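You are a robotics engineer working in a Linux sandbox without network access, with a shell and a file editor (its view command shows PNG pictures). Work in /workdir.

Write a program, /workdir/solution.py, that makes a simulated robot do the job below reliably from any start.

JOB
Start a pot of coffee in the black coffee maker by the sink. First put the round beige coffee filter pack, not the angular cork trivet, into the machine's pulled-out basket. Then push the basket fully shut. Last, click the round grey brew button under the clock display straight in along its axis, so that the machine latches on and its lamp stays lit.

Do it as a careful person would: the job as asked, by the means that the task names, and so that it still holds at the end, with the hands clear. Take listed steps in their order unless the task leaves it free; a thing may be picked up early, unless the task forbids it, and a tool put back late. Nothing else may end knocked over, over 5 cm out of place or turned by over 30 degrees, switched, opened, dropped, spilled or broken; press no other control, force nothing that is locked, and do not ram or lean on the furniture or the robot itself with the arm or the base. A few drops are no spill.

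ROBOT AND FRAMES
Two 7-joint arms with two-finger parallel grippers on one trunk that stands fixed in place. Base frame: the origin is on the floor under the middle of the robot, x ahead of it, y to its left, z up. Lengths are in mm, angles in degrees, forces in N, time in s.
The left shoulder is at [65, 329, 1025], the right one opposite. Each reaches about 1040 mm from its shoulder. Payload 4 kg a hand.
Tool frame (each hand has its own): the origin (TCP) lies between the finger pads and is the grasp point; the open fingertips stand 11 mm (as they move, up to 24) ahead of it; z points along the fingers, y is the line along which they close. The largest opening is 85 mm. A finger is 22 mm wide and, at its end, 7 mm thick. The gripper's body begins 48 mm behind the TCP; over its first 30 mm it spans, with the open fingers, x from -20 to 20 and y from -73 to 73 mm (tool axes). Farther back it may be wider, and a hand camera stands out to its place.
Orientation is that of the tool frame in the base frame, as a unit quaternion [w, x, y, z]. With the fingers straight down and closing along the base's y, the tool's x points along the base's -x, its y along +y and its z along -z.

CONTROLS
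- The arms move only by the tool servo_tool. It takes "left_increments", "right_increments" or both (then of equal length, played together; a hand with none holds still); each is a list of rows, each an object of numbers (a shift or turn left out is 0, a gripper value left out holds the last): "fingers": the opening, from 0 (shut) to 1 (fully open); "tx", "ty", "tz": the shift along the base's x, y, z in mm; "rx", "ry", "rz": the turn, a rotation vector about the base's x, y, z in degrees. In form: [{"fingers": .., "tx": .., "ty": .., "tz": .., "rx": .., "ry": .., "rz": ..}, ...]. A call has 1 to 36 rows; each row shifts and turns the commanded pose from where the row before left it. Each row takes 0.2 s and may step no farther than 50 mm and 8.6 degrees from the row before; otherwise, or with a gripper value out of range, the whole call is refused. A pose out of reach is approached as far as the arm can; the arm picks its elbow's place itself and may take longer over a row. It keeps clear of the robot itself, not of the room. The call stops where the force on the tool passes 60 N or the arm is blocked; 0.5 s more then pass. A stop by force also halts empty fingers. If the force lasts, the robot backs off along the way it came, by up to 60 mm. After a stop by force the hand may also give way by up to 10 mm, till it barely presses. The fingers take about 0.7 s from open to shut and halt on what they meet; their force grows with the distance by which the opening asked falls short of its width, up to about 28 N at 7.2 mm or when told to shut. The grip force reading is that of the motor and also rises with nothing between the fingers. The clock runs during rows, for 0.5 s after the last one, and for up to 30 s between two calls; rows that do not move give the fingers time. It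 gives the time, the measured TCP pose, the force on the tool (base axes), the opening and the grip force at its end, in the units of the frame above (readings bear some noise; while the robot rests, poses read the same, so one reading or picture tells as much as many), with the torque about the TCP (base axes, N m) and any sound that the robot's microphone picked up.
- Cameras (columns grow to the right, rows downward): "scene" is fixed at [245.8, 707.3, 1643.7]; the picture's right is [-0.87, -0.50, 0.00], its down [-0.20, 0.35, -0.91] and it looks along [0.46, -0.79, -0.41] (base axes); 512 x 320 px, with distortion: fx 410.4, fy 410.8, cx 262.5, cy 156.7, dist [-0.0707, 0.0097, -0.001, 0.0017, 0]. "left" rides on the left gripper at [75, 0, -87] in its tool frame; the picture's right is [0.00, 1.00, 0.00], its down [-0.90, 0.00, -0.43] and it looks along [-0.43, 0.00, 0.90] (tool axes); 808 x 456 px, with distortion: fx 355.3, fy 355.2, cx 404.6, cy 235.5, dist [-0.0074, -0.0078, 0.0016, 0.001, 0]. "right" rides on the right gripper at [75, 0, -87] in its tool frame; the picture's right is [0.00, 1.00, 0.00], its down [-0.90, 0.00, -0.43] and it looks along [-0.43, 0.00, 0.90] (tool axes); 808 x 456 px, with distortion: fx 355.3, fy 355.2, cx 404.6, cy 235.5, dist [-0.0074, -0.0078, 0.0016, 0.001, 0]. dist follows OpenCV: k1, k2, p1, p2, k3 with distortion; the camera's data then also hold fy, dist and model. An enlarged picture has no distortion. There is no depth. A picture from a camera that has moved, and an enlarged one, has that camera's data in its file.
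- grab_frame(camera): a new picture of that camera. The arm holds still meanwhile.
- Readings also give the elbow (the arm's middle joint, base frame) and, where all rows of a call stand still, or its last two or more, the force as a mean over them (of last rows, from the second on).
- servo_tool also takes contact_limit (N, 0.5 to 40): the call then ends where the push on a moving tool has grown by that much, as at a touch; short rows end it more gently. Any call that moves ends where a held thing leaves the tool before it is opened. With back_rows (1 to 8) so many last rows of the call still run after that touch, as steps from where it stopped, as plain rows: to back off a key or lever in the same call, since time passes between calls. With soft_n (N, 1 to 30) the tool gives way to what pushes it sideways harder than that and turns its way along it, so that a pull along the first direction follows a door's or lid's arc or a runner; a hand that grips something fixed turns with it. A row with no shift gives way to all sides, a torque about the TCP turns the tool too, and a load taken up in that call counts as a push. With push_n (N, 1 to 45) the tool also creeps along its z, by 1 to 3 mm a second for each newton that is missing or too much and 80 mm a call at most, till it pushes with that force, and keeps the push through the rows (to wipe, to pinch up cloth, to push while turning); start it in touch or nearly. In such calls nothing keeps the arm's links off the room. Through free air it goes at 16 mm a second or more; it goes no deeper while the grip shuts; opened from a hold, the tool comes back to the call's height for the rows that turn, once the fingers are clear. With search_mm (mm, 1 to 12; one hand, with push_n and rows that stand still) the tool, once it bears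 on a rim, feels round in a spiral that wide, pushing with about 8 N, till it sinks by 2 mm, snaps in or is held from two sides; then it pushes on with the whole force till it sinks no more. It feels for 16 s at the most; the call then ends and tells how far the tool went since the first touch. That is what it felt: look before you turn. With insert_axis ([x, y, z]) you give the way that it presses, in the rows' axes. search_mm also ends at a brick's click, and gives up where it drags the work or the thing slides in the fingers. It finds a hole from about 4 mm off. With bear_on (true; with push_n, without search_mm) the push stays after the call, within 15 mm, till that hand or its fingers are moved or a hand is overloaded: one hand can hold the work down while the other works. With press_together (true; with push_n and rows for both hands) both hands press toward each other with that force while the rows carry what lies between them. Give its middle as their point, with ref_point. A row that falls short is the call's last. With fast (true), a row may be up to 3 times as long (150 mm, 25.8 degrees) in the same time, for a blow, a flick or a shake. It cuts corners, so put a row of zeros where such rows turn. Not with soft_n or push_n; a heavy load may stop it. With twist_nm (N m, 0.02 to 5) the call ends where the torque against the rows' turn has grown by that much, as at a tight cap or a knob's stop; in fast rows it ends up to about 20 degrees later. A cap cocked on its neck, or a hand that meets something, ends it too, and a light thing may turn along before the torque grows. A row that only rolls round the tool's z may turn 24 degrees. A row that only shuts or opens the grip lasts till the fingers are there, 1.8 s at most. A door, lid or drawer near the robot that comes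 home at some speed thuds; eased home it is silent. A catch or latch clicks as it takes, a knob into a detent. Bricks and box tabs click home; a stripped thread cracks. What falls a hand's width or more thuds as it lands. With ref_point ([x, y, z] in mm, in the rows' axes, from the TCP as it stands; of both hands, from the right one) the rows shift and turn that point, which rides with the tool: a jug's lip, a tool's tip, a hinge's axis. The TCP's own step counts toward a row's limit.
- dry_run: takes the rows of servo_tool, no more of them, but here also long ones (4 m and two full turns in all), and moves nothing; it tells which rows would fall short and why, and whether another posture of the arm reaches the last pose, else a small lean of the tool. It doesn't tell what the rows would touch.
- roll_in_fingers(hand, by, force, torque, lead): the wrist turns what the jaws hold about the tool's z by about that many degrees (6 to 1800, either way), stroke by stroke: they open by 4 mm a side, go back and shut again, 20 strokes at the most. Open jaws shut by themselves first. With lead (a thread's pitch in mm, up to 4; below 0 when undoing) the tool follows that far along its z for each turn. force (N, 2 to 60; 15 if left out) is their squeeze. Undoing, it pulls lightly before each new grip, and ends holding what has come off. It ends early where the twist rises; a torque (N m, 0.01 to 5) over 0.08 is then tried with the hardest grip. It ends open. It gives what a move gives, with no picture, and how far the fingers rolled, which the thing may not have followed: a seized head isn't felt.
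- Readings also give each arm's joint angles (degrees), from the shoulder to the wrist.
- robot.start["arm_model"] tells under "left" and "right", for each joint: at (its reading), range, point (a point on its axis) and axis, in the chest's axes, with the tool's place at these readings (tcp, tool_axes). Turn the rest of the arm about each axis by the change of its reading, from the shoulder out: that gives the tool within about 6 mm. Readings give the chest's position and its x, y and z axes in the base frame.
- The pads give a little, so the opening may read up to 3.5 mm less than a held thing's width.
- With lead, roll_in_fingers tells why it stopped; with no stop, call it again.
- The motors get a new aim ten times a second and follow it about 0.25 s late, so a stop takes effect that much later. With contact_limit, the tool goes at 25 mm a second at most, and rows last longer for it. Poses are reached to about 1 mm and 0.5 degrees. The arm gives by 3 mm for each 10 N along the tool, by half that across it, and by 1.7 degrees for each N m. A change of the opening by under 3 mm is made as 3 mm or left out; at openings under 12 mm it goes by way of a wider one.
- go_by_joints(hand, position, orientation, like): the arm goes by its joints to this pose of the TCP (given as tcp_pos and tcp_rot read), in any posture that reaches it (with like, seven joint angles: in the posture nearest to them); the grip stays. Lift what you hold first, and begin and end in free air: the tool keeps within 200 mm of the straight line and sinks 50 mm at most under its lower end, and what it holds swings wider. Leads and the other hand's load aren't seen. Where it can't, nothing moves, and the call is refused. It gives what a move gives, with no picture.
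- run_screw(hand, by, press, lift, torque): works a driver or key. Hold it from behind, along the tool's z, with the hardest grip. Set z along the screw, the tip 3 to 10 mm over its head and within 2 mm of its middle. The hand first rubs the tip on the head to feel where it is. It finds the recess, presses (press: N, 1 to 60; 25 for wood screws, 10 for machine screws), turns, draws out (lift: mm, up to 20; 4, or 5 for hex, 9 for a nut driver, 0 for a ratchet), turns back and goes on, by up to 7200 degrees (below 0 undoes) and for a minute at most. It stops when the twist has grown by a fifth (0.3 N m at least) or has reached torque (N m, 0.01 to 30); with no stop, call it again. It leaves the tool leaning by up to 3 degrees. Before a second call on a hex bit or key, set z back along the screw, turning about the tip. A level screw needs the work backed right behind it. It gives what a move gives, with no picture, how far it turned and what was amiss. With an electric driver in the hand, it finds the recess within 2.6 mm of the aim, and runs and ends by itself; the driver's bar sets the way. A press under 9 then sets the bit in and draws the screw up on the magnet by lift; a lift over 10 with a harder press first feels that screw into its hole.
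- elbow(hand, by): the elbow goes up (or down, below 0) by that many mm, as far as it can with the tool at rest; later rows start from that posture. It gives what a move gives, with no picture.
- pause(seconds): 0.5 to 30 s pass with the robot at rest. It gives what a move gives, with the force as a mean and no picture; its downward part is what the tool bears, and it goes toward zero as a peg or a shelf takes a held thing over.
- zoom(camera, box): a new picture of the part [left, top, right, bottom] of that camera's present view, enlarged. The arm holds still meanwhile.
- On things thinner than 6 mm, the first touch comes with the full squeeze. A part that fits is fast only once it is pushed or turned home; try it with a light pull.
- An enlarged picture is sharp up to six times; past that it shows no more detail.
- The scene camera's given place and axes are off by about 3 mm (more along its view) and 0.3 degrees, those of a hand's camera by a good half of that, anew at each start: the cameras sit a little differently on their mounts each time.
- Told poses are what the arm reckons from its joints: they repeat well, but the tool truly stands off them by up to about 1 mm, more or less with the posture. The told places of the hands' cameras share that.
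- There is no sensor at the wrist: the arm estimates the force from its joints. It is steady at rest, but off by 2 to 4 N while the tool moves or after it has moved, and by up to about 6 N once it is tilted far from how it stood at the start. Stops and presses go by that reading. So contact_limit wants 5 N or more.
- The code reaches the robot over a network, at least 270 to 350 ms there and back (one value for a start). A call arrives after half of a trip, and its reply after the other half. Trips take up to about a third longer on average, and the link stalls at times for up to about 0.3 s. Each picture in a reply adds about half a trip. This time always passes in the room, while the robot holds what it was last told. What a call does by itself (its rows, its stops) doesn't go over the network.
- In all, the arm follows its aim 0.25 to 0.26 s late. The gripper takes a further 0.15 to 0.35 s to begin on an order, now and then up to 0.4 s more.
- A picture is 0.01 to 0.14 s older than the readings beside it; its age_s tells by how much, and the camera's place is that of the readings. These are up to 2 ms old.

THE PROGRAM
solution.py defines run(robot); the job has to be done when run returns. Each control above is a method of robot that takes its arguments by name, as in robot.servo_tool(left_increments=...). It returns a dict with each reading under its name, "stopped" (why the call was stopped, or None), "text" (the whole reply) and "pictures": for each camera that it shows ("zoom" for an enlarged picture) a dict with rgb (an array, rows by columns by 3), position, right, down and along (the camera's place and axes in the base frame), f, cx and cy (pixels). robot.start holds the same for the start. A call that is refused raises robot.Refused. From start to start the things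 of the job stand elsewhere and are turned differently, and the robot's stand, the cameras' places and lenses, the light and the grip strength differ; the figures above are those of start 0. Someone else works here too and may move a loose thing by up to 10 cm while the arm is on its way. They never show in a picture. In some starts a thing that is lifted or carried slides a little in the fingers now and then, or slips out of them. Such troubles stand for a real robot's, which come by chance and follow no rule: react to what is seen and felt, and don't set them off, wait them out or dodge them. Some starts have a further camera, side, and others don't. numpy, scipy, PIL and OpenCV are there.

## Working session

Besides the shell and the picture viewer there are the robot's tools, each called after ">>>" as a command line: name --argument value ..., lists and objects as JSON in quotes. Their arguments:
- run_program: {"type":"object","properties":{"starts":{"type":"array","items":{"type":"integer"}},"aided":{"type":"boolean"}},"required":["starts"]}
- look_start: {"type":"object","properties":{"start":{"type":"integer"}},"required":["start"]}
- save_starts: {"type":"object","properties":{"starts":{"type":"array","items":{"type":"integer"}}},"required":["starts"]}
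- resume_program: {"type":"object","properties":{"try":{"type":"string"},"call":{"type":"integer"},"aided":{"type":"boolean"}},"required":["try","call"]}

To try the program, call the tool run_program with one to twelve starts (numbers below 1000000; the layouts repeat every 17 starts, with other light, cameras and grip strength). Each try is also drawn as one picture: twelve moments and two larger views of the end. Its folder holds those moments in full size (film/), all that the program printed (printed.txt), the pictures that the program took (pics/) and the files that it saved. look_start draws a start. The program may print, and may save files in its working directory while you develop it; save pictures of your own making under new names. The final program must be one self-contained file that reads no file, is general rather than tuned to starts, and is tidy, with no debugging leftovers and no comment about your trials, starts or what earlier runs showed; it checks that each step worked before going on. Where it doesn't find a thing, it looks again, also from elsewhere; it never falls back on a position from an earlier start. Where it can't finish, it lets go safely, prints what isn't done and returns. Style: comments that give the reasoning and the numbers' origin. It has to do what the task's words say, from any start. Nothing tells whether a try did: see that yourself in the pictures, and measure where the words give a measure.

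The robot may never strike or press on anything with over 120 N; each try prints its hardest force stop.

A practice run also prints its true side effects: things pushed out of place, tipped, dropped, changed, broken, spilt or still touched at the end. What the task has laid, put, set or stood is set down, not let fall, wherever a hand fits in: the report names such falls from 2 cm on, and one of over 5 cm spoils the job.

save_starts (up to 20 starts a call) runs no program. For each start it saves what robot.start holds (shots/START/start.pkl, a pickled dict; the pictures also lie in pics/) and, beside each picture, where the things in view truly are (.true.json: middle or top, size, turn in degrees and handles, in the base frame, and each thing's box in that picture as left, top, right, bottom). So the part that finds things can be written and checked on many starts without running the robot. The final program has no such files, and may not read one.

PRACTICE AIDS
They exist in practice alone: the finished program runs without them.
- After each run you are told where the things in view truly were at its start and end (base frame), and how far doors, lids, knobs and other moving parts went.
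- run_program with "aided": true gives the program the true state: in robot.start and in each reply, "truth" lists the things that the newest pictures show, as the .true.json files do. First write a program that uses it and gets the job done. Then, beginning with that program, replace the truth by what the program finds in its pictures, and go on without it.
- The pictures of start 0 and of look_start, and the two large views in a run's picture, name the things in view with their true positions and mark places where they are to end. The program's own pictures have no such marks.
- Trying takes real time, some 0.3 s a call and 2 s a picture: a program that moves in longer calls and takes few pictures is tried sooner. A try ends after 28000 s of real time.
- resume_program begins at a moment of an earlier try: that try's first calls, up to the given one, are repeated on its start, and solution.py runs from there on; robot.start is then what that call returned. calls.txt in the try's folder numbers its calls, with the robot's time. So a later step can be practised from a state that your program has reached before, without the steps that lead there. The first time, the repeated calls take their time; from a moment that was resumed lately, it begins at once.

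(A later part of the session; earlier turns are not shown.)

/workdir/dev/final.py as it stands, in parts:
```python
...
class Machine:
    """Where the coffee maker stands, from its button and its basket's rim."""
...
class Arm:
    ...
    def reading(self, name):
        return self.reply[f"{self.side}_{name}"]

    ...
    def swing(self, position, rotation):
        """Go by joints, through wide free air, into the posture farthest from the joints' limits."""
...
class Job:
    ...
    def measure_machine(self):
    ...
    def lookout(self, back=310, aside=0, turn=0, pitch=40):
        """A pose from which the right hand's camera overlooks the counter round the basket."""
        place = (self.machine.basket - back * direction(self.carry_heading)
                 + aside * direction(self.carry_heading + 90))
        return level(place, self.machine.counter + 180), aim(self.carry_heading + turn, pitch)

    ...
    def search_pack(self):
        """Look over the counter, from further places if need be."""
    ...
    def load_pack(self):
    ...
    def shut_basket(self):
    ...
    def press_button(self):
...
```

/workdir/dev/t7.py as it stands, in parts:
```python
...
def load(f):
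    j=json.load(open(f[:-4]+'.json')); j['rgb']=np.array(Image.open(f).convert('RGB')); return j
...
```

```bash
cd /workdir && python - <<'EOF'
import pickle,glob
for n in (15,141421, 5115, 271828, 2055, 52001, 908070):
    s=pickle.load(open(f'shots/{n}/start.pkl','rb')); print(n, s['left_tcp_pos'], [round(a) for a in s['left_joint angles']], s['right_tcp_pos'], [round(a) for a in s['right_joint angles']])
EOF
cat dev/final.py > solution.py; cat >> solution.py <<'EOF'


def run(robot):
    job = Job(robot)
    plain = Arm.by_joints
    def logged(self, *a, **k):
        ok = plain(self, *a, **k)
        print(self.side, "like" if k else "any", ok, np.round(self.reading("joint angles")).astype(int).tolist(), self.reply.get("stopped"))
        return ok
    Arm.by_joints = logged
    print("from", np.round(job.right.position).tolist(), np.round(job.right.reading("joint angles")).astype(int).tolist())
    job.measure_machine()
    job.right.swing(*job.lookout())
    print(np.round(job.search_pack()))
EOF
```

```text
15 [373.5, 335.5, 1129.2] [-107, -16, -82, 90, -16, 92, -155] [373.6, -335.5, 1128.9] [113, -37, 64, 93, 34, 103, 134]
141421 [373.4, 335.3, 1129.1] [113, -38, 63, 93, 34, 104, 134] [498.8, -335.3, 1129.4] [39, 25, 67, 72, -23, 97, -158]
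5115 [373.6, 335.3, 1129.3] [-107, -16, -82, 90, -16, 92, -155] [373.9, -335.0, 1129.3] [112, -37, 64, 93, 34, 103, 134]
271828 [374.1, 335.4, 1129.7] [-110, -22, -76, 90, -21, 95, -148] [373.8, -335.5, 1129.0] [115, -40, 62, 93, 36, 106, 131]
2055 [373.7, 335.2, 1129.3] [-72, 22, -99, 90, 22, 94, 153] [373.8, -335.4, 1129.2] [-109, -21, -77, 90, -21, 95, -148]
52001 [372.8, 334.9, 1129.5] [113, -38, 63, 93, 34, 104, 134] [498.7, -335.9, 1130.3] [39, 25, 67, 72, -23, 97, -158]
908070 [373.1, 335.6, 1128.7] [101, -24, 72, 93, 23, 95, 151] [373.8, -335.5, 1129.3] [112, -37, 64, 93, 34, 103, 134]
```

>>> run_program --starts '[141421]' --aided true

```text
start 141421: the program ran to its end; ended at 31 s after 13 calls; force stops 0; side effects: none; picture: runs/029_start141421/film.png
truly, at the start (base frame, mm): coffee filter pack middle [835.0, -244.0, 930.0], turned -76.0 degrees; coffee filter basket middle [865.0, -144.0, 1131.0], slid to 140.0 (shut 0.0, open 140.0); brew button middle [868.0, 30.0, 1169.0], slid to -0.0 (shut 0.0, open 3.0); tap spout middle [744.0, -624.0, 1002.0], turned to 0.0 degrees (shut 0.0, open 80.0); toilet door middle [608.0, 615.0, 896.0], turned to 0.0 degrees (shut 0.0, open 100.0)
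truly, at the end (base frame, mm): coffee filter pack middle [835.0, -244.0, 930.0], turned -76.0 degrees; coffee filter basket middle [865.0, -144.0, 1131.0], slid to 140.0 (shut 0.0, open 140.0); brew button middle [868.0, 30.0, 1169.0], slid to -0.0 (shut 0.0, open 3.0); coffee maker lid middle [943.0, -21.0, 1243.0], turned to 0.0 degrees (shut 0.0, open 130.0); coffee carafe middle [937.0, 6.0, 1029.0], turned -73.0 degrees
truly, parts that move: coffee filter basket slides from 0 (shut) to 140 (open) mm: 140 at the start, 140 to 140 on the way, 140 at the end; brew button slides from 0 (shut) to 3 (open) mm: -0 at the start, -0 to -0 on the way, -0 at the end; tap spout turns from 0 (shut) to 80 (open) degrees: 0 at the start, 0 to 0 on the way, 0 at the end; toilet door turns from 0 (shut) to 100 (open) degrees: 0 at the start, 0 to 0 on the way, 0 at the end; coffee maker lid turns from 0 (shut) to 130 (open) degrees: 0 at the start, 0 to 0 on the way, 0 at the end
from [499.0, -335.0, 1129.0] [39, 25, 67, 72, -23, 97, -158]
left like True [-53, 6, -36, 137, 53, -62, -27] None
right like True [51, 2, 25, 116, 47, 21, -59] None
[ 838. -243.  930.]
```

```bash
cd /workdir && cat dev/final.py > solution.py; cat >> solution.py <<'EOF'


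def run(robot):
    job = Job(robot)
    plain = Arm.by_joints
    def logged(self, *a, **k):
        ok = plain(self, *a, **k)
        print(self.side, "like" if k else "any", ok, np.round(self.reading("joint angles")).astype(int).tolist(), self.reply.get("stopped"))
        return ok
    Arm.by_joints = logged
    job.machine = Machine(np.array([864.9, 28.41, 1168.92]), np.array([866.28, -141.67, 1153.62]))
    job.load_pack(); job.shut_basket(); job.press_button()
    print("done")
EOF
```

```text
(no output)
```

>>> resume_program --try "runs/026_start141421" --call 10

```text
start 141421: the program ran to its end; ended at 148 s after 50 calls; force stops 0; side effects: none; picture: runs/030_start141421/film.png
truly, at the start (base frame, mm): coffee filter pack middle [835.0, -244.0, 930.0], turned -76.0 degrees; coffee filter basket middle [865.0, -144.0, 1131.0], slid to 140.0 (shut 0.0, open 140.0); brew button middle [868.0, 30.0, 1169.0], slid to -0.0 (shut 0.0, open 3.0); tap spout middle [744.0, -624.0, 1002.0], turned to 0.0 degrees (shut 0.0, open 80.0); toilet door middle [608.0, 615.0, 896.0], turned to 0.0 degrees (shut 0.0, open 100.0)
truly, at the end (base frame, mm): coffee filter pack middle [942.0, -24.0, 1133.0], turned -90.0 degrees; coffee filter basket middle [941.0, -27.0, 1131.0], slid to 0.0 (shut 0.0, open 140.0); brew button middle [868.0, 30.0, 1169.0], slid to -0.0 (shut 0.0, open 3.0); cork trivet middle [1002.0, -267.0, 926.0], turned -110.0 degrees; coffee maker lid middle [943.0, -21.0, 1243.0], turned to 0.0 degrees (shut 0.0, open 130.0); coffee maker middle [973.0, -38.0, 1078.0], turned -123.0 degrees; coffee carafe middle [937.0, 6.0, 1029.0], turned -73.0 degrees; tap spout middle [744.0, -624.0, 1002.0], turned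 to 0.0 degrees (shut 0.0, open 80.0); hot tap middle [832.0, -667.0, 969.0], turned to 0.0 degrees (shut 0.0, open 120.0)
truly, parts that move: coffee filter basket slides from 0 (shut) to 140 (open) mm: 140 at the start, -0 to 140 on the way, 0 at the end; brew button slides from 0 (shut) to 3 (open) mm: -0 at the start, -0 to 2.3 on the way, -0 at the end; tap spout turns from 0 (shut) to 80 (open) degrees: 0 at the start, 0 to 0 on the way, 0 at the end; toilet door turns from 0 (shut) to 100 (open) degrees: 0 at the start, 0 to 0 on the way, 0 at the end; coffee maker lid turns from 0 (shut) to 130 (open) degrees: 0 at the start, 0 to 0 on the way, 0 at the end; top sink drawer slides from 0 (shut) to 352 (open) mm: 0 at the start, 0 to 0 on the way, 0 at the end; hot tap turns from 0 (shut) to 120 (open) degrees: 0 at the start, 0 to 0 on the way, 0 at the end
right like False [39, 25, 67, 72, -23, 97, -158] None
right any True [97, 1, 74, 117, 42, 18, -53] None
right like True [62, 1, 37, 117, 46, 20, -57] None
right like True [53, 2, 27, 117, 48, 20, -60] None
done
```

```bash
cd /workdir && cat dev/final.py > solution.py; cat >> solution.py <<'EOF'


def run(robot):
    job = Job(robot)
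    plain = Arm.by_joints
    count = {"left": 0, "right": 0}
    def logged(self, *a, **k):
        count[self.side] += 1
        if count[self.side] <= 2:
            if count[self.side] == 1: print(self.side, "from", np.round(self.reading("joint angles")).astype(int).tolist())
            return False
        before = np.round(self.position).astype(int).tolist()
        ok = plain(self, *a, **k)
        print("  ", before, "like" if k else "any", ok, np.round(self.reading("joint angles")).astype(int).tolist(), self.reply.get("stopped"))
        return ok
    Arm.by_joints = logged
    job.measure_machine()
    job.right.swing(*job.lookout())
EOF
```

```text
(no output)
```

>>> run_program --starts '[141421,5,0,2055,1,3]' --aided true

```text
start 141421: the program ran to its end; ended at 34 s after 13 calls; force stops 0; side effects: none; picture: runs/031_start141421/film.png
truly, at the start (base frame, mm): coffee filter pack middle [835.0, -244.0, 930.0], turned -76.0 degrees; coffee filter basket middle [865.0, -144.0, 1131.0], slid to 140.0 (shut 0.0, open 140.0); brew button middle [868.0, 30.0, 1169.0], slid to -0.0 (shut 0.0, open 3.0); tap spout middle [744.0, -624.0, 1002.0], turned to 0.0 degrees (shut 0.0, open 80.0); toilet door middle [608.0, 615.0, 896.0], turned to 0.0 degrees (shut 0.0, open 100.0)
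truly, at the end (base frame, mm): coffee filter pack middle [835.0, -244.0, 930.0], turned -76.0 degrees; coffee filter basket middle [865.0, -144.0, 1131.0], slid to 140.0 (shut 0.0, open 140.0); brew button middle [868.0, 30.0, 1169.0], slid to -0.0 (shut 0.0, open 3.0); coffee maker lid middle [943.0, -21.0, 1243.0], turned to 0.0 degrees (shut 0.0, open 130.0); coffee carafe middle [937.0, 6.0, 1029.0], turned -73.0 degrees
truly, parts that move: coffee filter basket slides from 0 (shut) to 140 (open) mm: 140 at the start, 140 to 140 on the way, 140 at the end; brew button slides from 0 (shut) to 3 (open) mm: -0 at the start, -0 to -0 on the way, -0 at the end; tap spout turns from 0 (shut) to 80 (open) degrees: 0 at the start, 0 to 0 on the way, 0 at the end; toilet door turns from 0 (shut) to 100 (open) degrees: 0 at the start, 0 to 0 on the way, 0 at the end; coffee maker lid turns from 0 (shut) to 130 (open) degrees: 0 at the start, 0 to 0 on the way, 0 at the end
left from [113, -38, 63, 93, 34, 104, 134]
   [425, 311, 1150] like True [-55, 5, -38, 137, 53, -61, -28] None
right from [39, 25, 67, 72, -23, 97, -158]
   [515, -293, 1122] like True [53, 2, 27, 116, 46, 21, -59] None

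start 5: the program ran to its end; ended at 35 s after 13 calls; force stops 0; side effects: none; picture: runs/031_start5/film.png
truly, at the start (base frame, mm): coffee filter pack middle [757.0, -229.0, 930.0], turned 24.0 degrees; inside of the coffee filter basket top [798.0, -138.0, 1124.0], turned -123.0 degrees; coffee filter basket middle [794.0, -144.0, 1131.0], slid to 140.0 (shut 0.0, open 140.0); toilet door middle [537.0, 615.0, 896.0], turned to 0.0 degrees (shut 0.0, open 100.0); tap spout middle [673.0, -624.0, 1002.0], turned to 0.0 degrees (shut 0.0, open 80.0)
truly, at the end (base frame, mm): coffee filter pack middle [757.0, -229.0, 930.0], turned 24.0 degrees; inside of the coffee filter basket top [798.0, -138.0, 1124.0], turned -123.0 degrees; coffee filter basket middle [794.0, -144.0, 1131.0], slid to 140.0 (shut 0.0, open 140.0); brew button middle [797.0, 30.0, 1169.0], slid to -0.0 (shut 0.0, open 3.0); coffee maker lid middle [872.0, -21.0, 1243.0], turned to 0.0 degrees (shut 0.0, open 130.0); coffee carafe middle [866.0, 6.0, 1029.0], turned -73.0 degrees
truly, parts that move: coffee filter basket slides from 0 (shut) to 140 (open) mm: 140 at the start, 140 to 140 on the way, 140 at the end; toilet door turns from 0 (shut) to 100 (open) degrees: 0 at the start, 0 to 0 on the way, 0 at the end; tap spout turns from 0 (shut) to 80 (open) degrees: 0 at the start, 0 to 0 on the way, 0 at the end; coffee maker lid turns from 0 (shut) to 130 (open) degrees: 0 at the start, 0 to 0 on the way, 0 at the end; brew button slides from 0 (shut) to 3 (open) mm: -0 at the start, -0 to -0 on the way, -0 at the end
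left from [-109, -21, -78, 90, -20, 94, -149]
   [426, 311, 1151] like True [-57, 6, -40, 137, 53, -61, -28] None
right from [-110, -22, -77, 90, -21, 95, -148]
   [413, -285, 1120] like True [-28, -9, -52, 122, 29, 18, -44] None

start 0: the program ran to its end; ended at 37 s after 13 calls; force stops 0; side effects: none; picture: runs/031_start0/film.png
truly, at the start (base frame, mm): coffee filter pack middle [687.0, -102.0, 931.0], turned 130.0 degrees; inside of the coffee filter basket top [834.0, -102.0, 1124.0], turned -123.0 degrees; coffee filter basket middle [829.0, -109.0, 1131.0], slid to 140.0 (shut 0.0, open 140.0); brew button middle [832.0, 66.0, 1169.0], slid to -0.0 (shut 0.0, open 3.0); tap spout middle [708.0, -589.0, 1002.0], turned to 0.0 degrees (shut 0.0, open 80.0); toilet door middle [573.0, 651.0, 896.0], turned to 0.0 degrees (shut 0.0, open 100.0)
truly, at the end (base frame, mm): coffee filter pack middle [687.0, -102.0, 931.0], turned 130.0 degrees; inside of the coffee filter basket top [834.0, -102.0, 1124.0], turned -123.0 degrees; coffee filter basket middle [829.0, -109.0, 1131.0], slid to 140.0 (shut 0.0, open 140.0); brew button middle [832.0, 66.0, 1169.0], slid to -0.0 (shut 0.0, open 3.0); coffee maker lid middle [907.0, 15.0, 1243.0], turned to 0.0 degrees (shut 0.0, open 130.0); coffee carafe middle [902.0, 42.0, 1029.0], turned -73.0 degrees
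truly, parts that move: coffee filter basket slides from 0 (shut) to 140 (open) mm: 140 at the start, 140 to 140 on the way, 140 at the end; brew button slides from 0 (shut) to 3 (open) mm: -0 at the start, -0 to -0 on the way, -0 at the end; tap spout turns from 0 (shut) to 80 (open) degrees: 0 at the start, 0 to 0 on the way, 0 at the end; toilet door turns from 0 (shut) to 100 (open) degrees: 0 at the start, 0 to 0 on the way, 0 at the end; coffee maker lid turns from 0 (shut) to 130 (open) degrees: 0 at the start, 0 to 0 on the way, 0 at the end
left from [106, -30, 69, 93, 28, 98, 144]
   [426, 311, 1151] like True [-55, 6, -38, 137, 53, -62, -27] None
right from [115, -40, 62, 93, 36, 106, 131]
   [422, -271, 1120] like True [56, 0, 20, 117, 55, 28, -73] None

start 2055: the program ran to its end; ended at 37 s after 13 calls; force stops 0; side effects: none; picture: runs/031_start2055/film.png
truly, at the start (base frame, mm): coffee filter pack middle [835.0, -244.0, 930.0], turned -76.0 degrees; inside of the coffee filter basket top [869.0, -138.0, 1124.0], turned -123.0 degrees; coffee filter basket middle [865.0, -144.0, 1131.0], slid to 140.0 (shut 0.0, open 140.0); brew button middle [868.0, 30.0, 1169.0], slid to -0.0 (shut 0.0, open 3.0); toilet door middle [608.0, 615.0, 896.0], turned to 0.0 degrees (shut 0.0, open 100.0)
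truly, at the end (base frame, mm): coffee filter pack middle [835.0, -244.0, 930.0], turned -76.0 degrees; inside of the coffee filter basket top [869.0, -138.0, 1124.0], turned -123.0 degrees; coffee filter basket middle [865.0, -144.0, 1131.0], slid to 140.0 (shut 0.0, open 140.0); brew button middle [868.0, 30.0, 1169.0], slid to -0.0 (shut 0.0, open 3.0); coffee maker lid middle [943.0, -21.0, 1243.0], turned to 0.0 degrees (shut 0.0, open 130.0); coffee carafe middle [937.0, 6.0, 1029.0], turned -73.0 degrees
truly, parts that move: coffee filter basket slides from 0 (shut) to 140 (open) mm: 140 at the start, 140 to 140 on the way, 140 at the end; brew button slides from 0 (shut) to 3 (open) mm: -0 at the start, -0 to -0 on the way, -0 at the end; toilet door turns from 0 (shut) to 100 (open) degrees: 0 at the start, 0 to 0 on the way, 0 at the end; coffee maker lid turns from 0 (shut) to 130 (open) degrees: 0 at the start, 0 to 0 on the way, 0 at the end
left from [-72, 22, -99, 90, 22, 94, 153]
   [425, 311, 1150] like True [-58, 6, -42, 137, 53, -61, -27] None
right from [-109, -21, -77, 90, -21, 95, -148]
   [433, -282, 1120] like True [48, 2, 22, 115, 47, 21, -59] None

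start 1: the program ran to its end; ended at 36 s after 13 calls; force stops 0; side effects: none; picture: runs/031_start1/film.png
truly, at the start (base frame, mm): coffee filter pack middle [712.0, -41.0, 931.0], turned -140.0 degrees; coffee filter basket middle [829.0, -109.0, 1131.0], slid to 140.0 (shut 0.0, open 140.0); brew button middle [832.0, 66.0, 1169.0], slid to -0.0 (shut 0.0, open 3.0); tap spout middle [708.0, -589.0, 1002.0], turned to 0.0 degrees (shut 0.0, open 80.0); toilet door middle [573.0, 651.0, 896.0], turned to 0.0 degrees (shut 0.0, open 100.0); hot tap middle [797.0, -631.0, 969.0], turned to 0.0 degrees (shut 0.0, open 120.0)
truly, at the end (base frame, mm): coffee filter pack middle [712.0, -41.0, 931.0], turned -140.0 degrees; coffee filter basket middle [829.0, -109.0, 1131.0], slid to 140.0 (shut 0.0, open 140.0); brew button middle [832.0, 66.0, 1169.0], slid to -0.0 (shut 0.0, open 3.0); coffee maker lid middle [907.0, 15.0, 1243.0], turned to 0.0 degrees (shut 0.0, open 130.0); coffee carafe middle [902.0, 42.0, 1029.0], turned -73.0 degrees
truly, parts that move: coffee filter basket slides from 0 (shut) to 140 (open) mm: 140 at the start, 140 to 140 on the way, 140 at the end; brew button slides from 0 (shut) to 3 (open) mm: -0 at the start, -0 to -0 on the way, -0 at the end; tap spout turns from 0 (shut) to 80 (open) degrees: 0 at the start, 0 to 0 on the way, 0 at the end; toilet door turns from 0 (shut) to 100 (open) degrees: 0 at the start, 0 to 0 on the way, 0 at the end; hot tap turns from 0 (shut) to 120 (open) degrees: 0 at the start, 0 to 0 on the way, 0 at the end; coffee maker lid turns from 0 (shut) to 130 (open) degrees: 0 at the start, 0 to 0 on the way, 0 at the end
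left from [-108, -18, -80, 90, -18, 93, -153]
   [426, 310, 1150] like True [-58, 6, -42, 137, 53, -61, -27] None
right from [39, 25, 67, 72, -23, 97, -158]
   [505, -283, 1120] like True [60, 0, 24, 117, 55, 27, -72] None

start 3: the program ran to its end; ended at 34 s after 13 calls; force stops 0; side effects: none; picture: runs/031_start3/film.png
truly, at the start (base frame, mm): coffee filter pack middle [647.0, -176.0, 933.0], turned -133.0 degrees; coffee filter basket middle [829.0, -179.0, 1131.0], slid to 140.0 (shut 0.0, open 140.0); toilet door middle [573.0, 580.0, 896.0], turned to 0.0 degrees (shut 0.0, open 100.0); tap spout middle [708.0, -660.0, 1002.0], turned to 0.0 degrees (shut 0.0, open 80.0)
truly, at the end (base frame, mm): coffee filter pack middle [647.0, -176.0, 933.0], turned -133.0 degrees; coffee filter basket middle [829.0, -179.0, 1131.0], slid to 140.0 (shut 0.0, open 140.0); brew button middle [832.0, -5.0, 1169.0], slid to -0.0 (shut 0.0, open 3.0); coffee maker lid middle [907.0, -56.0, 1243.0], turned to 0.0 degrees (shut 0.0, open 130.0); coffee carafe middle [902.0, -29.0, 1029.0], turned -73.0 degrees
truly, parts that move: coffee filter basket slides from 0 (shut) to 140 (open) mm: 140 at the start, 140 to 140 on the way, 140 at the end; toilet door turns from 0 (shut) to 100 (open) degrees: 0 at the start, 0 to 0 on the way, 0 at the end; tap spout turns from 0 (shut) to 80 (open) degrees: 0 at the start, 0 to 0 on the way, 0 at the end; brew button slides from 0 (shut) to 3 (open) mm: -0 at the start, -0 to -0 on the way, -0 at the end; coffee maker lid turns from 0 (shut) to 130 (open) degrees: 0 at the start, 0 to 0 on the way, 0 at the end
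left from [109, -33, 67, 93, 30, 100, 140]
   [426, 311, 1150] like True [-54, 6, -37, 137, 53, -62, -27] None
right from [39, 25, 67, 72, -23, 97, -158]
   [505, -300, 1120] like True [-11, -4, -32, 120, 36, 17, -46] None
```

```bash
cd /workdir && cp dev/final.py solution.py && grep -c "^def run" solution.py; grep -n "dbg\|open(\|truth" solution.py; awk 'length>115{print FNR": "length}' solution.py; python -c "import solution" && md5sum solution.py
```

```text
1
991bdda70ed825f5f6f84cca3b3d4431  solution.py
```

>>> run_program --starts '[170000,187001,204002,221003,238004,255005,272006,289007,306008,323009,340010,357011]' --aided false

```text
start 170000: the program ran to its end; ended at 213 s after 96 calls; force stops 0; side effects: none; picture: runs/032_start170000/film.png
truly, at the start (base frame, mm): coffee filter pack middle [687.0, -102.0, 931.0], turned 130.0 degrees; inside of the coffee filter basket top [834.0, -102.0, 1124.0], turned -123.0 degrees; coffee filter basket middle [829.0, -109.0, 1131.0], slid to 140.0 (shut 0.0, open 140.0); brew button middle [832.0, 66.0, 1169.0], slid to -0.0 (shut 0.0, open 3.0); tap spout middle [708.0, -589.0, 1002.0], turned to 0.0 degrees (shut 0.0, open 80.0); toilet door middle [573.0, 651.0, 896.0], turned to 0.0 degrees (shut 0.0, open 100.0)
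truly, at the end (base frame, mm): coffee filter pack middle [916.0, 16.0, 1133.0], turned 131.0 degrees; coffee filter basket middle [906.0, 9.0, 1131.0], slid to 0.0 (shut 0.0, open 140.0); brew button middle [832.0, 66.0, 1169.0], slid to -0.0 (shut 0.0, open 3.0); cork trivet middle [966.0, -232.0, 926.0], turned -110.0 degrees; coffee maker lid middle [907.0, 15.0, 1243.0], turned to 0.0 degrees (shut 0.0, open 130.0); coffee maker middle [938.0, -3.0, 1078.0], turned -123.0 degrees; coffee carafe middle [902.0, 42.0, 1029.0], turned -73.0 degrees; tap spout middle [708.0, -589.0, 1002.0], turned to 0.0 degrees (shut 0.0, open 80.0); hot tap middle [797.0, -631.0, 969.0], turned to 0.0 degrees (shut 0.0, open 120.0)
truly, parts that move: coffee filter basket slides from 0 (shut) to 140 (open) mm: 140 at the start, -0 to 140 on the way, 0 at the end; brew button slides from 0 (shut) to 3 (open) mm: -0 at the start, -0 to 2.2 on the way, -0 at the end; tap spout turns from 0 (shut) to 80 (open) degrees: 0 at the start, 0 to 0 on the way, 0 at the end; toilet door turns from 0 (shut) to 100 (open) degrees: 0 at the start, 0 to 0 on the way, 0 at the end; coffee maker lid turns from 0 (shut) to 130 (open) degrees: 0 at the start, 0 to 0 on the way, 0 at the end; top sink drawer slides from 0 (shut) to 352 (open) mm: 0 at the start, 0 to 0 on the way, 0 at the end; hot tap turns from 0 (shut) to 120 (open) degrees: 0 at the start, 0 to 0 on the way, 0 at the end
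Trying again: the pack is no longer where it was.
Trying again: the hand is too flat for the basket and has to take the pack anew.
The pack is in the basket, the basket is shut and the lamp is lit.

start 187001: the program ran to its end; ended at 149 s after 68 calls; force stops 0; side effects: none; picture: runs/032_start187001/film.png
truly, at the start (base frame, mm): coffee filter pack middle [712.0, -41.0, 931.0], turned -140.0 degrees; inside of the coffee filter basket top [834.0, -102.0, 1124.0], turned -123.0 degrees; coffee filter basket middle [829.0, -109.0, 1131.0], slid to 140.0 (shut 0.0, open 140.0); tap spout middle [708.0, -589.0, 1002.0], turned to 0.0 degrees (shut 0.0, open 80.0); toilet door middle [573.0, 651.0, 896.0], turned to 0.0 degrees (shut 0.0, open 100.0)
truly, at the end (base frame, mm): coffee filter pack middle [911.0, 15.0, 1133.0], turned -131.0 degrees; coffee filter basket middle [906.0, 9.0, 1131.0], slid to 0.0 (shut 0.0, open 140.0); brew button middle [832.0, 66.0, 1169.0], slid to -0.0 (shut 0.0, open 3.0); cork trivet middle [966.0, -232.0, 926.0], turned -110.0 degrees; coffee maker lid middle [907.0, 15.0, 1243.0], turned to 0.0 degrees (shut 0.0, open 130.0); coffee maker middle [938.0, -3.0, 1078.0], turned -123.0 degrees; coffee carafe middle [902.0, 42.0, 1029.0], turned -73.0 degrees; tap spout middle [708.0, -589.0, 1002.0], turned to 0.0 degrees (shut 0.0, open 80.0); hot tap middle [797.0, -631.0, 969.0], turned to 0.0 degrees (shut 0.0, open 120.0)
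truly, parts that move: coffee filter basket slides from 0 (shut) to 140 (open) mm: 140 at the start, -0 to 140 on the way, 0 at the end; tap spout turns from 0 (shut) to 80 (open) degrees: 0 at the start, 0 to 0 on the way, 0 at the end; toilet door turns from 0 (shut) to 100 (open) degrees: 0 at the start, 0 to 0 on the way, 0 at the end; coffee maker lid turns from 0 (shut) to 130 (open) degrees: 0 at the start, 0 to 0 on the way, 0 at the end; brew button slides from 0 (shut) to 3 (open) mm: -0 at the start, -0 to 2.1 on the way, -0 at the end; top sink drawer slides from 0 (shut) to 352 (open) mm: 0 at the start, 0 to 0 on the way, 0 at the end; hot tap turns from 0 (shut) to 120 (open) degrees: 0 at the start, 0 to 0 on the way, 0 at the end
Trying again: the pack is no longer where it was.
The pack is in the basket, the basket is shut and the lamp is lit.

start 204002: the program ran to its end; ended at 145 s after 58 calls; force stops 0; side effects: none; picture: runs/032_start204002/film.png
truly, at the start (base frame, mm): coffee filter pack middle [763.0, -175.0, 930.0], turned 136.0 degrees; coffee filter basket middle [829.0, -109.0, 1131.0], slid to 140.0 (shut 0.0, open 140.0); tap spout middle [708.0, -589.0, 1002.0], turned to 0.0 degrees (shut 0.0, open 80.0); toilet door middle [573.0, 651.0, 896.0], turned to 0.0 degrees (shut 0.0, open 100.0)
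truly, at the end (base frame, mm): coffee filter pack middle [908.0, 20.0, 1133.0], turned 135.0 degrees; inside of the coffee filter basket top [910.0, 16.0, 1124.0], turned -123.0 degrees; coffee filter basket middle [906.0, 10.0, 1131.0], slid to 0.0 (shut 0.0, open 140.0); brew button middle [833.0, 67.0, 1169.0], slid to -0.0 (shut 0.0, open 3.0); cork trivet middle [966.0, -232.0, 926.0], turned -110.0 degrees; coffee maker lid middle [908.0, 15.0, 1243.0], turned to 0.0 degrees (shut 0.0, open 130.0); coffee maker middle [938.0, -2.0, 1078.0], turned -123.0 degrees; coffee carafe middle [902.0, 42.0, 1029.0], turned -73.0 degrees; tap spout middle [708.0, -589.0, 1002.0], turned to 0.0 degrees (shut 0.0, open 80.0); hot tap middle [797.0, -631.0, 969.0], turned to 0.0 degrees (shut 0.0, open 120.0)
truly, parts that move: coffee filter basket slides from 0 (shut) to 140 (open) mm: 140 at the start, -0 to 140 on the way, 0 at the end; tap spout turns from 0 (shut) to 80 (open) degrees: 0 at the start, 0 to 0 on the way, 0 at the end; toilet door turns from 0 (shut) to 100 (open) degrees: 0 at the start, 0 to 0 on the way, 0 at the end; coffee maker lid turns from 0 (shut) to 130 (open) degrees: 0 at the start, 0 to 0 on the way, 0 at the end; brew button slides from 0 (shut) to 3 (open) mm: -0 at the start, -0 to 2.2 on the way, -0 at the end; top sink drawer slides from 0 (shut) to 352 (open) mm: 0 at the start, 0 to 0 on the way, 0 at the end; hot tap turns from 0 (shut) to 120 (open) degrees: 0 at the start, 0 to 0 on the way, 0 at the end
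The pack is in the basket, the basket is shut and the lamp is lit.

start 221003: the program ran to its end; ended at 140 s after 62 calls; force stops 0; side effects: none; picture: runs/032_start221003/film.png
truly, at the start (base frame, mm): coffee filter pack middle [647.0, -176.0, 933.0], turned -133.0 degrees; coffee filter basket middle [829.0, -179.0, 1131.0], slid to 140.0 (shut 0.0, open 140.0); toilet door middle [573.0, 580.0, 896.0], turned to 0.0 degrees (shut 0.0, open 100.0)
truly, at the end (base frame, mm): coffee filter pack middle [908.0, -56.0, 1133.0], turned -137.0 degrees; coffee filter basket middle [906.0, -62.0, 1131.0], slid to 0.0 (shut 0.0, open 140.0); brew button middle [832.0, -5.0, 1169.0], slid to -0.0 (shut 0.0, open 3.0); cork trivet middle [966.0, -302.0, 926.0], turned -110.0 degrees; coffee maker lid middle [907.0, -56.0, 1243.0], turned to 0.0 degrees (shut 0.0, open 130.0); coffee maker middle [938.0, -74.0, 1078.0], turned -123.0 degrees; coffee carafe middle [902.0, -29.0, 1029.0], turned -73.0 degrees; tap spout middle [708.0, -660.0, 1002.0], turned to 0.0 degrees (shut 0.0, open 80.0); hot tap middle [797.0, -702.0, 969.0], turned to 0.0 degrees (shut 0.0, open 120.0)
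truly, parts that move: coffee filter basket slides from 0 (shut) to 140 (open) mm: 140 at the start, -0 to 140 on the way, 0 at the end; toilet door turns from 0 (shut) to 100 (open) degrees: 0 at the start, 0 to 0 on the way, 0 at the end; brew button slides from 0 (shut) to 3 (open) mm: -0 at the start, -0 to 2.5 on the way, -0 at the end; coffee maker lid turns from 0 (shut) to 130 (open) degrees: 0 at the start, 0 to 0 on the way, 0 at the end; top sink drawer slides from 0 (shut) to 352 (open) mm: 0 at the start, 0 to 0 on the way, 0 at the end; tap spout turns from 0 (shut) to 80 (open) degrees: 0 at the start, 0 to 0 on the way, 0 at the end; hot tap turns from 0 (shut) to 120 (open) degrees: 0 at the start, 0 to 0 on the way, 0 at the end
The pack is in the basket, the basket is shut and the lamp is lit.

start 238004: the program ran to its end; ended at 143 s after 60 calls; force stops 0; side effects: none; picture: runs/032_start238004/film.png
truly, at the start (base frame, mm): coffee filter pack middle [694.0, -95.0, 930.0], turned 125.0 degrees; inside of the coffee filter basket top [834.0, -102.0, 1124.0], turned -123.0 degrees; coffee filter basket middle [829.0, -109.0, 1131.0], slid to 140.0 (shut 0.0, open 140.0); brew button middle [832.0, 66.0, 1169.0], slid to -0.0 (shut 0.0, open 3.0); tap spout middle [708.0, -589.0, 1002.0], turned to 0.0 degrees (shut 0.0, open 80.0); toilet door middle [573.0, 651.0, 896.0], turned to 0.0 degrees (shut 0.0, open 100.0)
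truly, at the end (base frame, mm): coffee filter pack middle [912.0, 17.0, 1133.0], turned 125.0 degrees; coffee filter basket middle [906.0, 9.0, 1131.0], slid to 0.0 (shut 0.0, open 140.0); brew button middle [832.0, 66.0, 1169.0], slid to -0.0 (shut 0.0, open 3.0); cork trivet middle [966.0, -232.0, 926.0], turned -110.0 degrees; coffee maker lid middle [907.0, 15.0, 1243.0], turned to 0.0 degrees (shut 0.0, open 130.0); coffee maker middle [938.0, -3.0, 1078.0], turned -123.0 degrees; coffee carafe middle [902.0, 42.0, 1029.0], turned -73.0 degrees; tap spout middle [708.0, -589.0, 1002.0], turned to 0.0 degrees (shut 0.0, open 80.0); hot tap middle [797.0, -631.0, 969.0], turned to 0.0 degrees (shut 0.0, open 120.0)
truly, parts that move: coffee filter basket slides from 0 (shut) to 140 (open) mm: 140 at the start, -0 to 140 on the way, 0 at the end; brew button slides from 0 (shut) to 3 (open) mm: -0 at the start, -0 to 2.1 on the way, -0 at the end; tap spout turns from 0 (shut) to 80 (open) degrees: 0 at the start, 0 to 0 on the way, 0 at the end; toilet door turns from 0 (shut) to 100 (open) degrees: 0 at the start, 0 to 0 on the way, 0 at the end; coffee maker lid turns from 0 (shut) to 130 (open) degrees: 0 at the start, 0 to 0 on the way, 0 at the end; top sink drawer slides from 0 (shut) to 352 (open) mm: 0 at the start, 0 to 0 on the way, 0 at the end; hot tap turns from 0 (shut) to 120 (open) degrees: 0 at the start, 0 to 0 on the way, 0 at the end
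The pack is in the basket, the basket is shut and the lamp is lit.

start 255005: the program ran to its end; ended at 134 s after 57 calls; force stops 0; side effects: none; picture: runs/032_start255005/film.png
truly, at the start (base frame, mm): coffee filter pack middle [757.0, -229.0, 930.0], turned 24.0 degrees; inside of the coffee filter basket top [798.0, -138.0, 1124.0], turned -123.0 degrees; coffee filter basket middle [794.0, -144.0, 1131.0], slid to 140.0 (shut 0.0, open 140.0); tap spout middle [673.0, -624.0, 1002.0], turned to 0.0 degrees (shut 0.0, open 80.0); toilet door middle [537.0, 615.0, 896.0], turned to 0.0 degrees (shut 0.0, open 100.0)
truly, at the end (base frame, mm): coffee filter pack middle [877.0, -18.0, 1133.0], turned 24.0 degrees; coffee filter basket middle [870.0, -27.0, 1131.0], slid to 0.0 (shut 0.0, open 140.0); brew button middle [797.0, 30.0, 1169.0], slid to -0.0 (shut 0.0, open 3.0); cork trivet middle [931.0, -267.0, 926.0], turned -110.0 degrees; coffee maker lid middle [872.0, -21.0, 1243.0], turned to 0.0 degrees (shut 0.0, open 130.0); coffee maker middle [903.0, -38.0, 1078.0], turned -123.0 degrees; coffee carafe middle [866.0, 6.0, 1029.0], turned -73.0 degrees; tap spout middle [673.0, -624.0, 1002.0], turned to 0.0 degrees (shut 0.0, open 80.0); hot tap middle [762.0, -667.0, 969.0], turned to 0.0 degrees (shut 0.0, open 120.0)
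truly, parts that move: coffee filter basket slides from 0 (shut) to 140 (open) mm: 140 at the start, -0 to 140 on the way, 0 at the end; tap spout turns from 0 (shut) to 80 (open) degrees: 0 at the start, 0 to 0 on the way, 0 at the end; toilet door turns from 0 (shut) to 100 (open) degrees: 0 at the start, 0 to 0 on the way, 0 at the end; coffee maker lid turns from 0 (shut) to 130 (open) degrees: 0 at the start, 0 to 0 on the way, 0 at the end; brew button slides from 0 (shut) to 3 (open) mm: -0 at the start, -0 to 2.5 on the way, -0 at the end; top sink drawer slides from 0 (shut) to 352 (open) mm: 0 at the start, 0 to 0 on the way, 0 at the end; hot tap turns from 0 (shut) to 120 (open) degrees: 0 at the start, 0 to 0 on the way, 0 at the end
The pack is in the basket, the basket is shut and the lamp is lit.

start 272006: the program ran to its end; ended at 141 s after 58 calls; force stops 0; side effects: none; picture: runs/032_start272006/film.png
truly, at the start (base frame, mm): coffee filter pack middle [780.0, -145.0, 930.0], turned 24.0 degrees; inside of the coffee filter basket top [869.0, -138.0, 1124.0], turned -123.0 degrees; coffee filter basket middle [865.0, -144.0, 1131.0], slid to 140.0 (shut 0.0, open 140.0); brew button middle [868.0, 30.0, 1169.0], slid to -0.0 (shut 0.0, open 3.0); toilet door middle [608.0, 615.0, 896.0], turned to 0.0 degrees (shut 0.0, open 100.0)
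truly, at the end (base frame, mm): coffee filter pack middle [942.0, -25.0, 1133.0], turned 27.0 degrees; coffee filter basket middle [941.0, -27.0, 1131.0], slid to 0.0 (shut 0.0, open 140.0); brew button middle [868.0, 30.0, 1169.0], slid to -0.0 (shut 0.0, open 3.0); cork trivet middle [1002.0, -267.0, 926.0], turned -110.0 degrees; coffee maker lid middle [943.0, -21.0, 1243.0], turned to 0.0 degrees (shut 0.0, open 130.0); coffee maker middle [973.0, -38.0, 1078.0], turned -123.0 degrees; coffee carafe middle [937.0, 6.0, 1029.0], turned -73.0 degrees; tap spout middle [744.0, -624.0, 1002.0], turned to 0.0 degrees (shut 0.0, open 80.0); hot tap middle [832.0, -667.0, 969.0], turned to 0.0 degrees (shut 0.0, open 120.0)
truly, parts that move: coffee filter basket slides from 0 (shut) to 140 (open) mm: 140 at the start, -0 to 140 on the way, 0 at the end; brew button slides from 0 (shut) to 3 (open) mm: -0 at the start, -0 to 2.5 on the way, -0 at the end; toilet door turns from 0 (shut) to 100 (open) degrees: 0 at the start, 0 to 0 on the way, 0 at the end; coffee maker lid turns from 0 (shut) to 130 (open) degrees: 0 at the start, 0 to 0 on the way, 0 at the end; top sink drawer slides from 0 (shut) to 352 (open) mm: 0 at the start, 0 to 0 on the way, 0 at the end; tap spout turns from 0 (shut) to 80 (open) degrees: 0 at the start, 0 to 0 on the way, 0 at the end; hot tap turns from 0 (shut) to 120 (open) degrees: 0 at the start, 0 to 0 on the way, 0 at the end
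The pack is in the basket, the basket is shut and the lamp is lit.

start 289007: the program ran to its end; ended at 142 s after 58 calls; force stops 0; side effects: none; picture: runs/032_start289007/film.png
truly, at the start (base frame, mm): coffee filter pack middle [721.0, -120.0, 931.0], turned -123.0 degrees; inside of the coffee filter basket top [869.0, -138.0, 1124.0], turned -123.0 degrees; coffee filter basket middle [865.0, -144.0, 1131.0], slid to 140.0 (shut 0.0, open 140.0); brew button middle [868.0, 30.0, 1169.0], slid to -0.0 (shut 0.0, open 3.0); toilet door middle [608.0, 615.0, 896.0], turned to 0.0 degrees (shut 0.0, open 100.0)
truly, at the end (base frame, mm): coffee filter pack middle [947.0, -22.0, 1133.0], turned -123.0 degrees; coffee filter basket middle [941.0, -27.0, 1131.0], slid to 0.0 (shut 0.0, open 140.0); brew button middle [868.0, 30.0, 1169.0], slid to -0.0 (shut 0.0, open 3.0); cork trivet middle [1002.0, -267.0, 926.0], turned -110.0 degrees; coffee maker lid middle [943.0, -21.0, 1243.0], turned to 0.0 degrees (shut 0.0, open 130.0); coffee maker middle [973.0, -38.0, 1078.0], turned -123.0 degrees; coffee carafe middle [937.0, 6.0, 1029.0], turned -73.0 degrees; tap spout middle [744.0, -624.0, 1002.0], turned to 0.0 degrees (shut 0.0, open 80.0); hot tap middle [832.0, -667.0, 969.0], turned to 0.0 degrees (shut 0.0, open 120.0)
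truly, parts that move: coffee filter basket slides from 0 (shut) to 140 (open) mm: 140 at the start, -0 to 140 on the way, 0 at the end; brew button slides from 0 (shut) to 3 (open) mm: -0 at the start, -0 to 2.2 on the way, -0 at the end; toilet door turns from 0 (shut) to 100 (open) degrees: 0 at the start, 0 to 0 on the way, 0 at the end; coffee maker lid turns from 0 (shut) to 130 (open) degrees: 0 at the start, 0 to 0 on the way, 0 at the end; top sink drawer slides from 0 (shut) to 352 (open) mm: 0 at the start, 0 to 0 on the way, 0 at the end; tap spout turns from 0 (shut) to 80 (open) degrees: 0 at the start, 0 to 0 on the way, 0 at the end; hot tap turns from 0 (shut) to 120 (open) degrees: 0 at the start, 0 to 0 on the way, 0 at the end
The pack is in the basket, the basket is shut and the lamp is lit.

start 306008: the program ran to its end; ended at 153 s after 62 calls; force stops 0; side effects: none; picture: runs/032_start306008/film.png
truly, at the start (base frame, mm): coffee filter pack middle [740.0, -127.0, 930.0], turned 179.0 degrees; inside of the coffee filter basket top [834.0, -102.0, 1124.0], turned -123.0 degrees; coffee filter basket middle [829.0, -109.0, 1131.0], slid to 140.0 (shut 0.0, open 140.0); brew button middle [832.0, 66.0, 1169.0], slid to -0.0 (shut 0.0, open 3.0); tap spout middle [708.0, -589.0, 1002.0], turned to 0.0 degrees (shut 0.0, open 80.0); toilet door middle [573.0, 651.0, 896.0], turned to 0.0 degrees (shut 0.0, open 100.0)
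truly, at the end (base frame, mm): coffee filter pack middle [906.0, 14.0, 1133.0], turned -179.0 degrees; coffee filter basket middle [906.0, 9.0, 1131.0], slid to 0.0 (shut 0.0, open 140.0); brew button middle [832.0, 66.0, 1169.0], slid to -0.0 (shut 0.0, open 3.0); cork trivet middle [966.0, -232.0, 926.0], turned -110.0 degrees; coffee maker lid middle [908.0, 15.0, 1243.0], turned to 0.0 degrees (shut 0.0, open 130.0); coffee maker middle [938.0, -3.0, 1078.0], turned -123.0 degrees; coffee carafe middle [902.0, 42.0, 1029.0], turned -73.0 degrees; tap spout middle [708.0, -589.0, 1002.0], turned to 0.0 degrees (shut 0.0, open 80.0); hot tap middle [797.0, -631.0, 969.0], turned to 0.0 degrees (shut 0.0, open 120.0)
truly, parts that move: coffee filter basket slides from 0 (shut) to 140 (open) mm: 140 at the start, -0 to 140 on the way, 0 at the end; brew button slides from 0 (shut) to 3 (open) mm: -0 at the start, -0 to 1.9 on the way, -0 at the end; tap spout turns from 0 (shut) to 80 (open) degrees: 0 at the start, 0 to 0 on the way, 0 at the end; toilet door turns from 0 (shut) to 100 (open) degrees: 0 at the start, 0 to 0 on the way, 0 at the end; coffee maker lid turns from 0 (shut) to 130 (open) degrees: 0 at the start, 0 to 0 on the way, 0 at the end; top sink drawer slides from 0 (shut) to 352 (open) mm: 0 at the start, 0 to 0 on the way, 0 at the end; hot tap turns from 0 (shut) to 120 (open) degrees: 0 at the start, 0 to 0 on the way, 0 at the end
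The pack is in the basket, the basket is shut and the lamp is lit.

start 323009: the program ran to its end; ended at 170 s after 76 calls; force stops 0; side effects: none; picture: runs/032_start323009/film.png
truly, at the start (base frame, mm): coffee filter pack middle [716.0, -128.0, 931.0], turned -44.0 degrees; inside of the coffee filter basket top [834.0, -173.0, 1124.0], turned -123.0 degrees; coffee filter basket middle [829.0, -179.0, 1131.0], slid to 140.0 (shut 0.0, open 140.0); toilet door middle [573.0, 580.0, 896.0], turned to 0.0 degrees (shut 0.0, open 100.0)
truly, at the end (base frame, mm): coffee filter pack middle [911.0, -53.0, 1133.0], turned -32.0 degrees; coffee filter basket middle [906.0, -62.0, 1131.0], slid to 0.0 (shut 0.0, open 140.0); brew button middle [832.0, -5.0, 1169.0], slid to -0.0 (shut 0.0, open 3.0); cork trivet middle [966.0, -302.0, 926.0], turned -110.0 degrees; coffee maker lid middle [908.0, -56.0, 1243.0], turned to 0.0 degrees (shut 0.0, open 130.0); coffee maker middle [938.0, -74.0, 1078.0], turned -123.0 degrees; coffee carafe middle [902.0, -29.0, 1029.0], turned -73.0 degrees; tap spout middle [708.0, -660.0, 1002.0], turned to 0.0 degrees (shut 0.0, open 80.0); hot tap middle [797.0, -702.0, 969.0], turned to 0.0 degrees (shut 0.0, open 120.0)
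truly, parts that move: coffee filter basket slides from 0 (shut) to 140 (open) mm: 140 at the start, -0 to 140 on the way, 0 at the end; toilet door turns from 0 (shut) to 100 (open) degrees: 0 at the start, 0 to 0 on the way, 0 at the end; brew button slides from 0 (shut) to 3 (open) mm: -0 at the start, -0 to 2.2 on the way, -0 at the end; coffee maker lid turns from 0 (shut) to 130 (open) degrees: 0 at the start, 0 to 0 on the way, 0 at the end; top sink drawer slides from 0 (shut) to 352 (open) mm: 0 at the start, 0 to 0 on the way, 0 at the end; tap spout turns from 0 (shut) to 80 (open) degrees: 0 at the start, 0 to 0 on the way, 0 at the end; hot tap turns from 0 (shut) to 120 (open) degrees: 0 at the start, 0 to 0 on the way, 0 at the end
Trying again: a finger met something on its way round the pack.
The pack is in the basket, the basket is shut and the lamp is lit.

start 340010: the program ran to its end; ended at 196 s after 86 calls; force stops 0; side effects: none; picture: runs/032_start340010/film.png
truly, at the start (base frame, mm): coffee filter pack middle [819.0, -198.0, 930.0], turned 59.0 degrees; coffee filter basket middle [829.0, -109.0, 1131.0], slid to 140.0 (shut 0.0, open 140.0); tap spout middle [708.0, -589.0, 1002.0], turned to 0.0 degrees (shut 0.0, open 80.0); toilet door middle [573.0, 651.0, 896.0], turned to 0.0 degrees (shut 0.0, open 100.0)
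truly, at the end (base frame, mm): coffee filter pack middle [907.0, 17.0, 1133.0], turned 77.0 degrees; coffee filter basket middle [906.0, 9.0, 1131.0], slid to 0.0 (shut 0.0, open 140.0); brew button middle [832.0, 66.0, 1169.0], slid to -0.0 (shut 0.0, open 3.0); coffee maker lid middle [908.0, 15.0, 1243.0], turned to 0.0 degrees (shut 0.0, open 130.0); cork trivet middle [966.0, -232.0, 926.0], turned -110.0 degrees; coffee maker middle [938.0, -3.0, 1078.0], turned -123.0 degrees; coffee carafe middle [902.0, 42.0, 1029.0], turned -73.0 degrees; tap spout middle [708.0, -589.0, 1002.0], turned to 0.0 degrees (shut 0.0, open 80.0); hot tap middle [797.0, -631.0, 969.0], turned to 0.0 degrees (shut 0.0, open 120.0)
truly, parts that move: coffee filter basket slides from 0 (shut) to 140 (open) mm: 140 at the start, -0 to 140 on the way, 0 at the end; tap spout turns from 0 (shut) to 80 (open) degrees: 0 at the start, 0 to 0 on the way, 0 at the end; toilet door turns from 0 (shut) to 100 (open) degrees: 0 at the start, 0 to 0 on the way, 0 at the end; coffee maker lid turns from 0 (shut) to 130 (open) degrees: 0 at the start, 0 to 0 on the way, 0 at the end; brew button slides from 0 (shut) to 3 (open) mm: -0 at the start, -0 to 2.5 on the way, -0 at the end; hot tap turns from 0 (shut) to 120 (open) degrees: 0 at the start, 0 to 0 on the way, 0 at the end; top sink drawer slides from 0 (shut) to 352 (open) mm: 0 at the start, 0 to 0 on the way, 0 at the end
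Trying again: the hand is too flat for the basket and has to take the pack anew.
The pack is in the basket, the basket is shut and the lamp is lit.

start 357011: the program ran to its end; ended at 135 s after 58 calls; force stops 0; side effects: none; picture: runs/032_start357011/film.png
truly, at the start (base frame, mm): coffee filter pack middle [706.0, -96.0, 930.0], turned 62.0 degrees; coffee filter basket middle [829.0, -109.0, 1131.0], slid to 140.0 (shut 0.0, open 140.0); brew button middle [832.0, 66.0, 1169.0], slid to -0.0 (shut 0.0, open 3.0); tap spout middle [708.0, -589.0, 1002.0], turned to 0.0 degrees (shut 0.0, open 80.0); toilet door middle [573.0, 651.0, 896.0], turned to 0.0 degrees (shut 0.0, open 100.0)
truly, at the end (base frame, mm): coffee filter pack middle [911.0, 16.0, 1133.0], turned 62.0 degrees; inside of the coffee filter basket top [910.0, 15.0, 1124.0], turned -123.0 degrees; coffee filter basket middle [906.0, 9.0, 1131.0], slid to 0.0 (shut 0.0, open 140.0); brew button middle [832.0, 66.0, 1169.0], slid to -0.0 (shut 0.0, open 3.0); cork trivet middle [966.0, -232.0, 926.0], turned -110.0 degrees; coffee maker lid middle [907.0, 15.0, 1243.0], turned to 0.0 degrees (shut 0.0, open 130.0); coffee maker middle [938.0, -3.0, 1078.0], turned -123.0 degrees; coffee carafe middle [902.0, 42.0, 1029.0], turned -73.0 degrees; tap spout middle [708.0, -589.0, 1002.0], turned to 0.0 degrees (shut 0.0, open 80.0); hot tap middle [797.0, -631.0, 969.0], turned to 0.0 degrees (shut 0.0, open 120.0)
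truly, parts that move: coffee filter basket slides from 0 (shut) to 140 (open) mm: 140 at the start, -0 to 140 on the way, 0 at the end; brew button slides from 0 (shut) to 3 (open) mm: -0 at the start, -0 to 2.2 on the way, -0 at the end; tap spout turns from 0 (shut) to 80 (open) degrees: 0 at the start, 0 to 0 on the way, 0 at the end; toilet door turns from 0 (shut) to 100 (open) degrees: 0 at the start, 0 to 0 on the way, 0 at the end; coffee maker lid turns from 0 (shut) to 130 (open) degrees: 0 at the start, 0 to 0 on the way, 0 at the end; top sink drawer slides from 0 (shut) to 352 (open) mm: 0 at the start, 0 to 0 on the way, 0 at the end; hot tap turns from 0 (shut) to 120 (open) degrees: 0 at the start, 0 to 0 on the way, 0 at the end
The pack is in the basket, the basket is shut and the lamp is lit.
```

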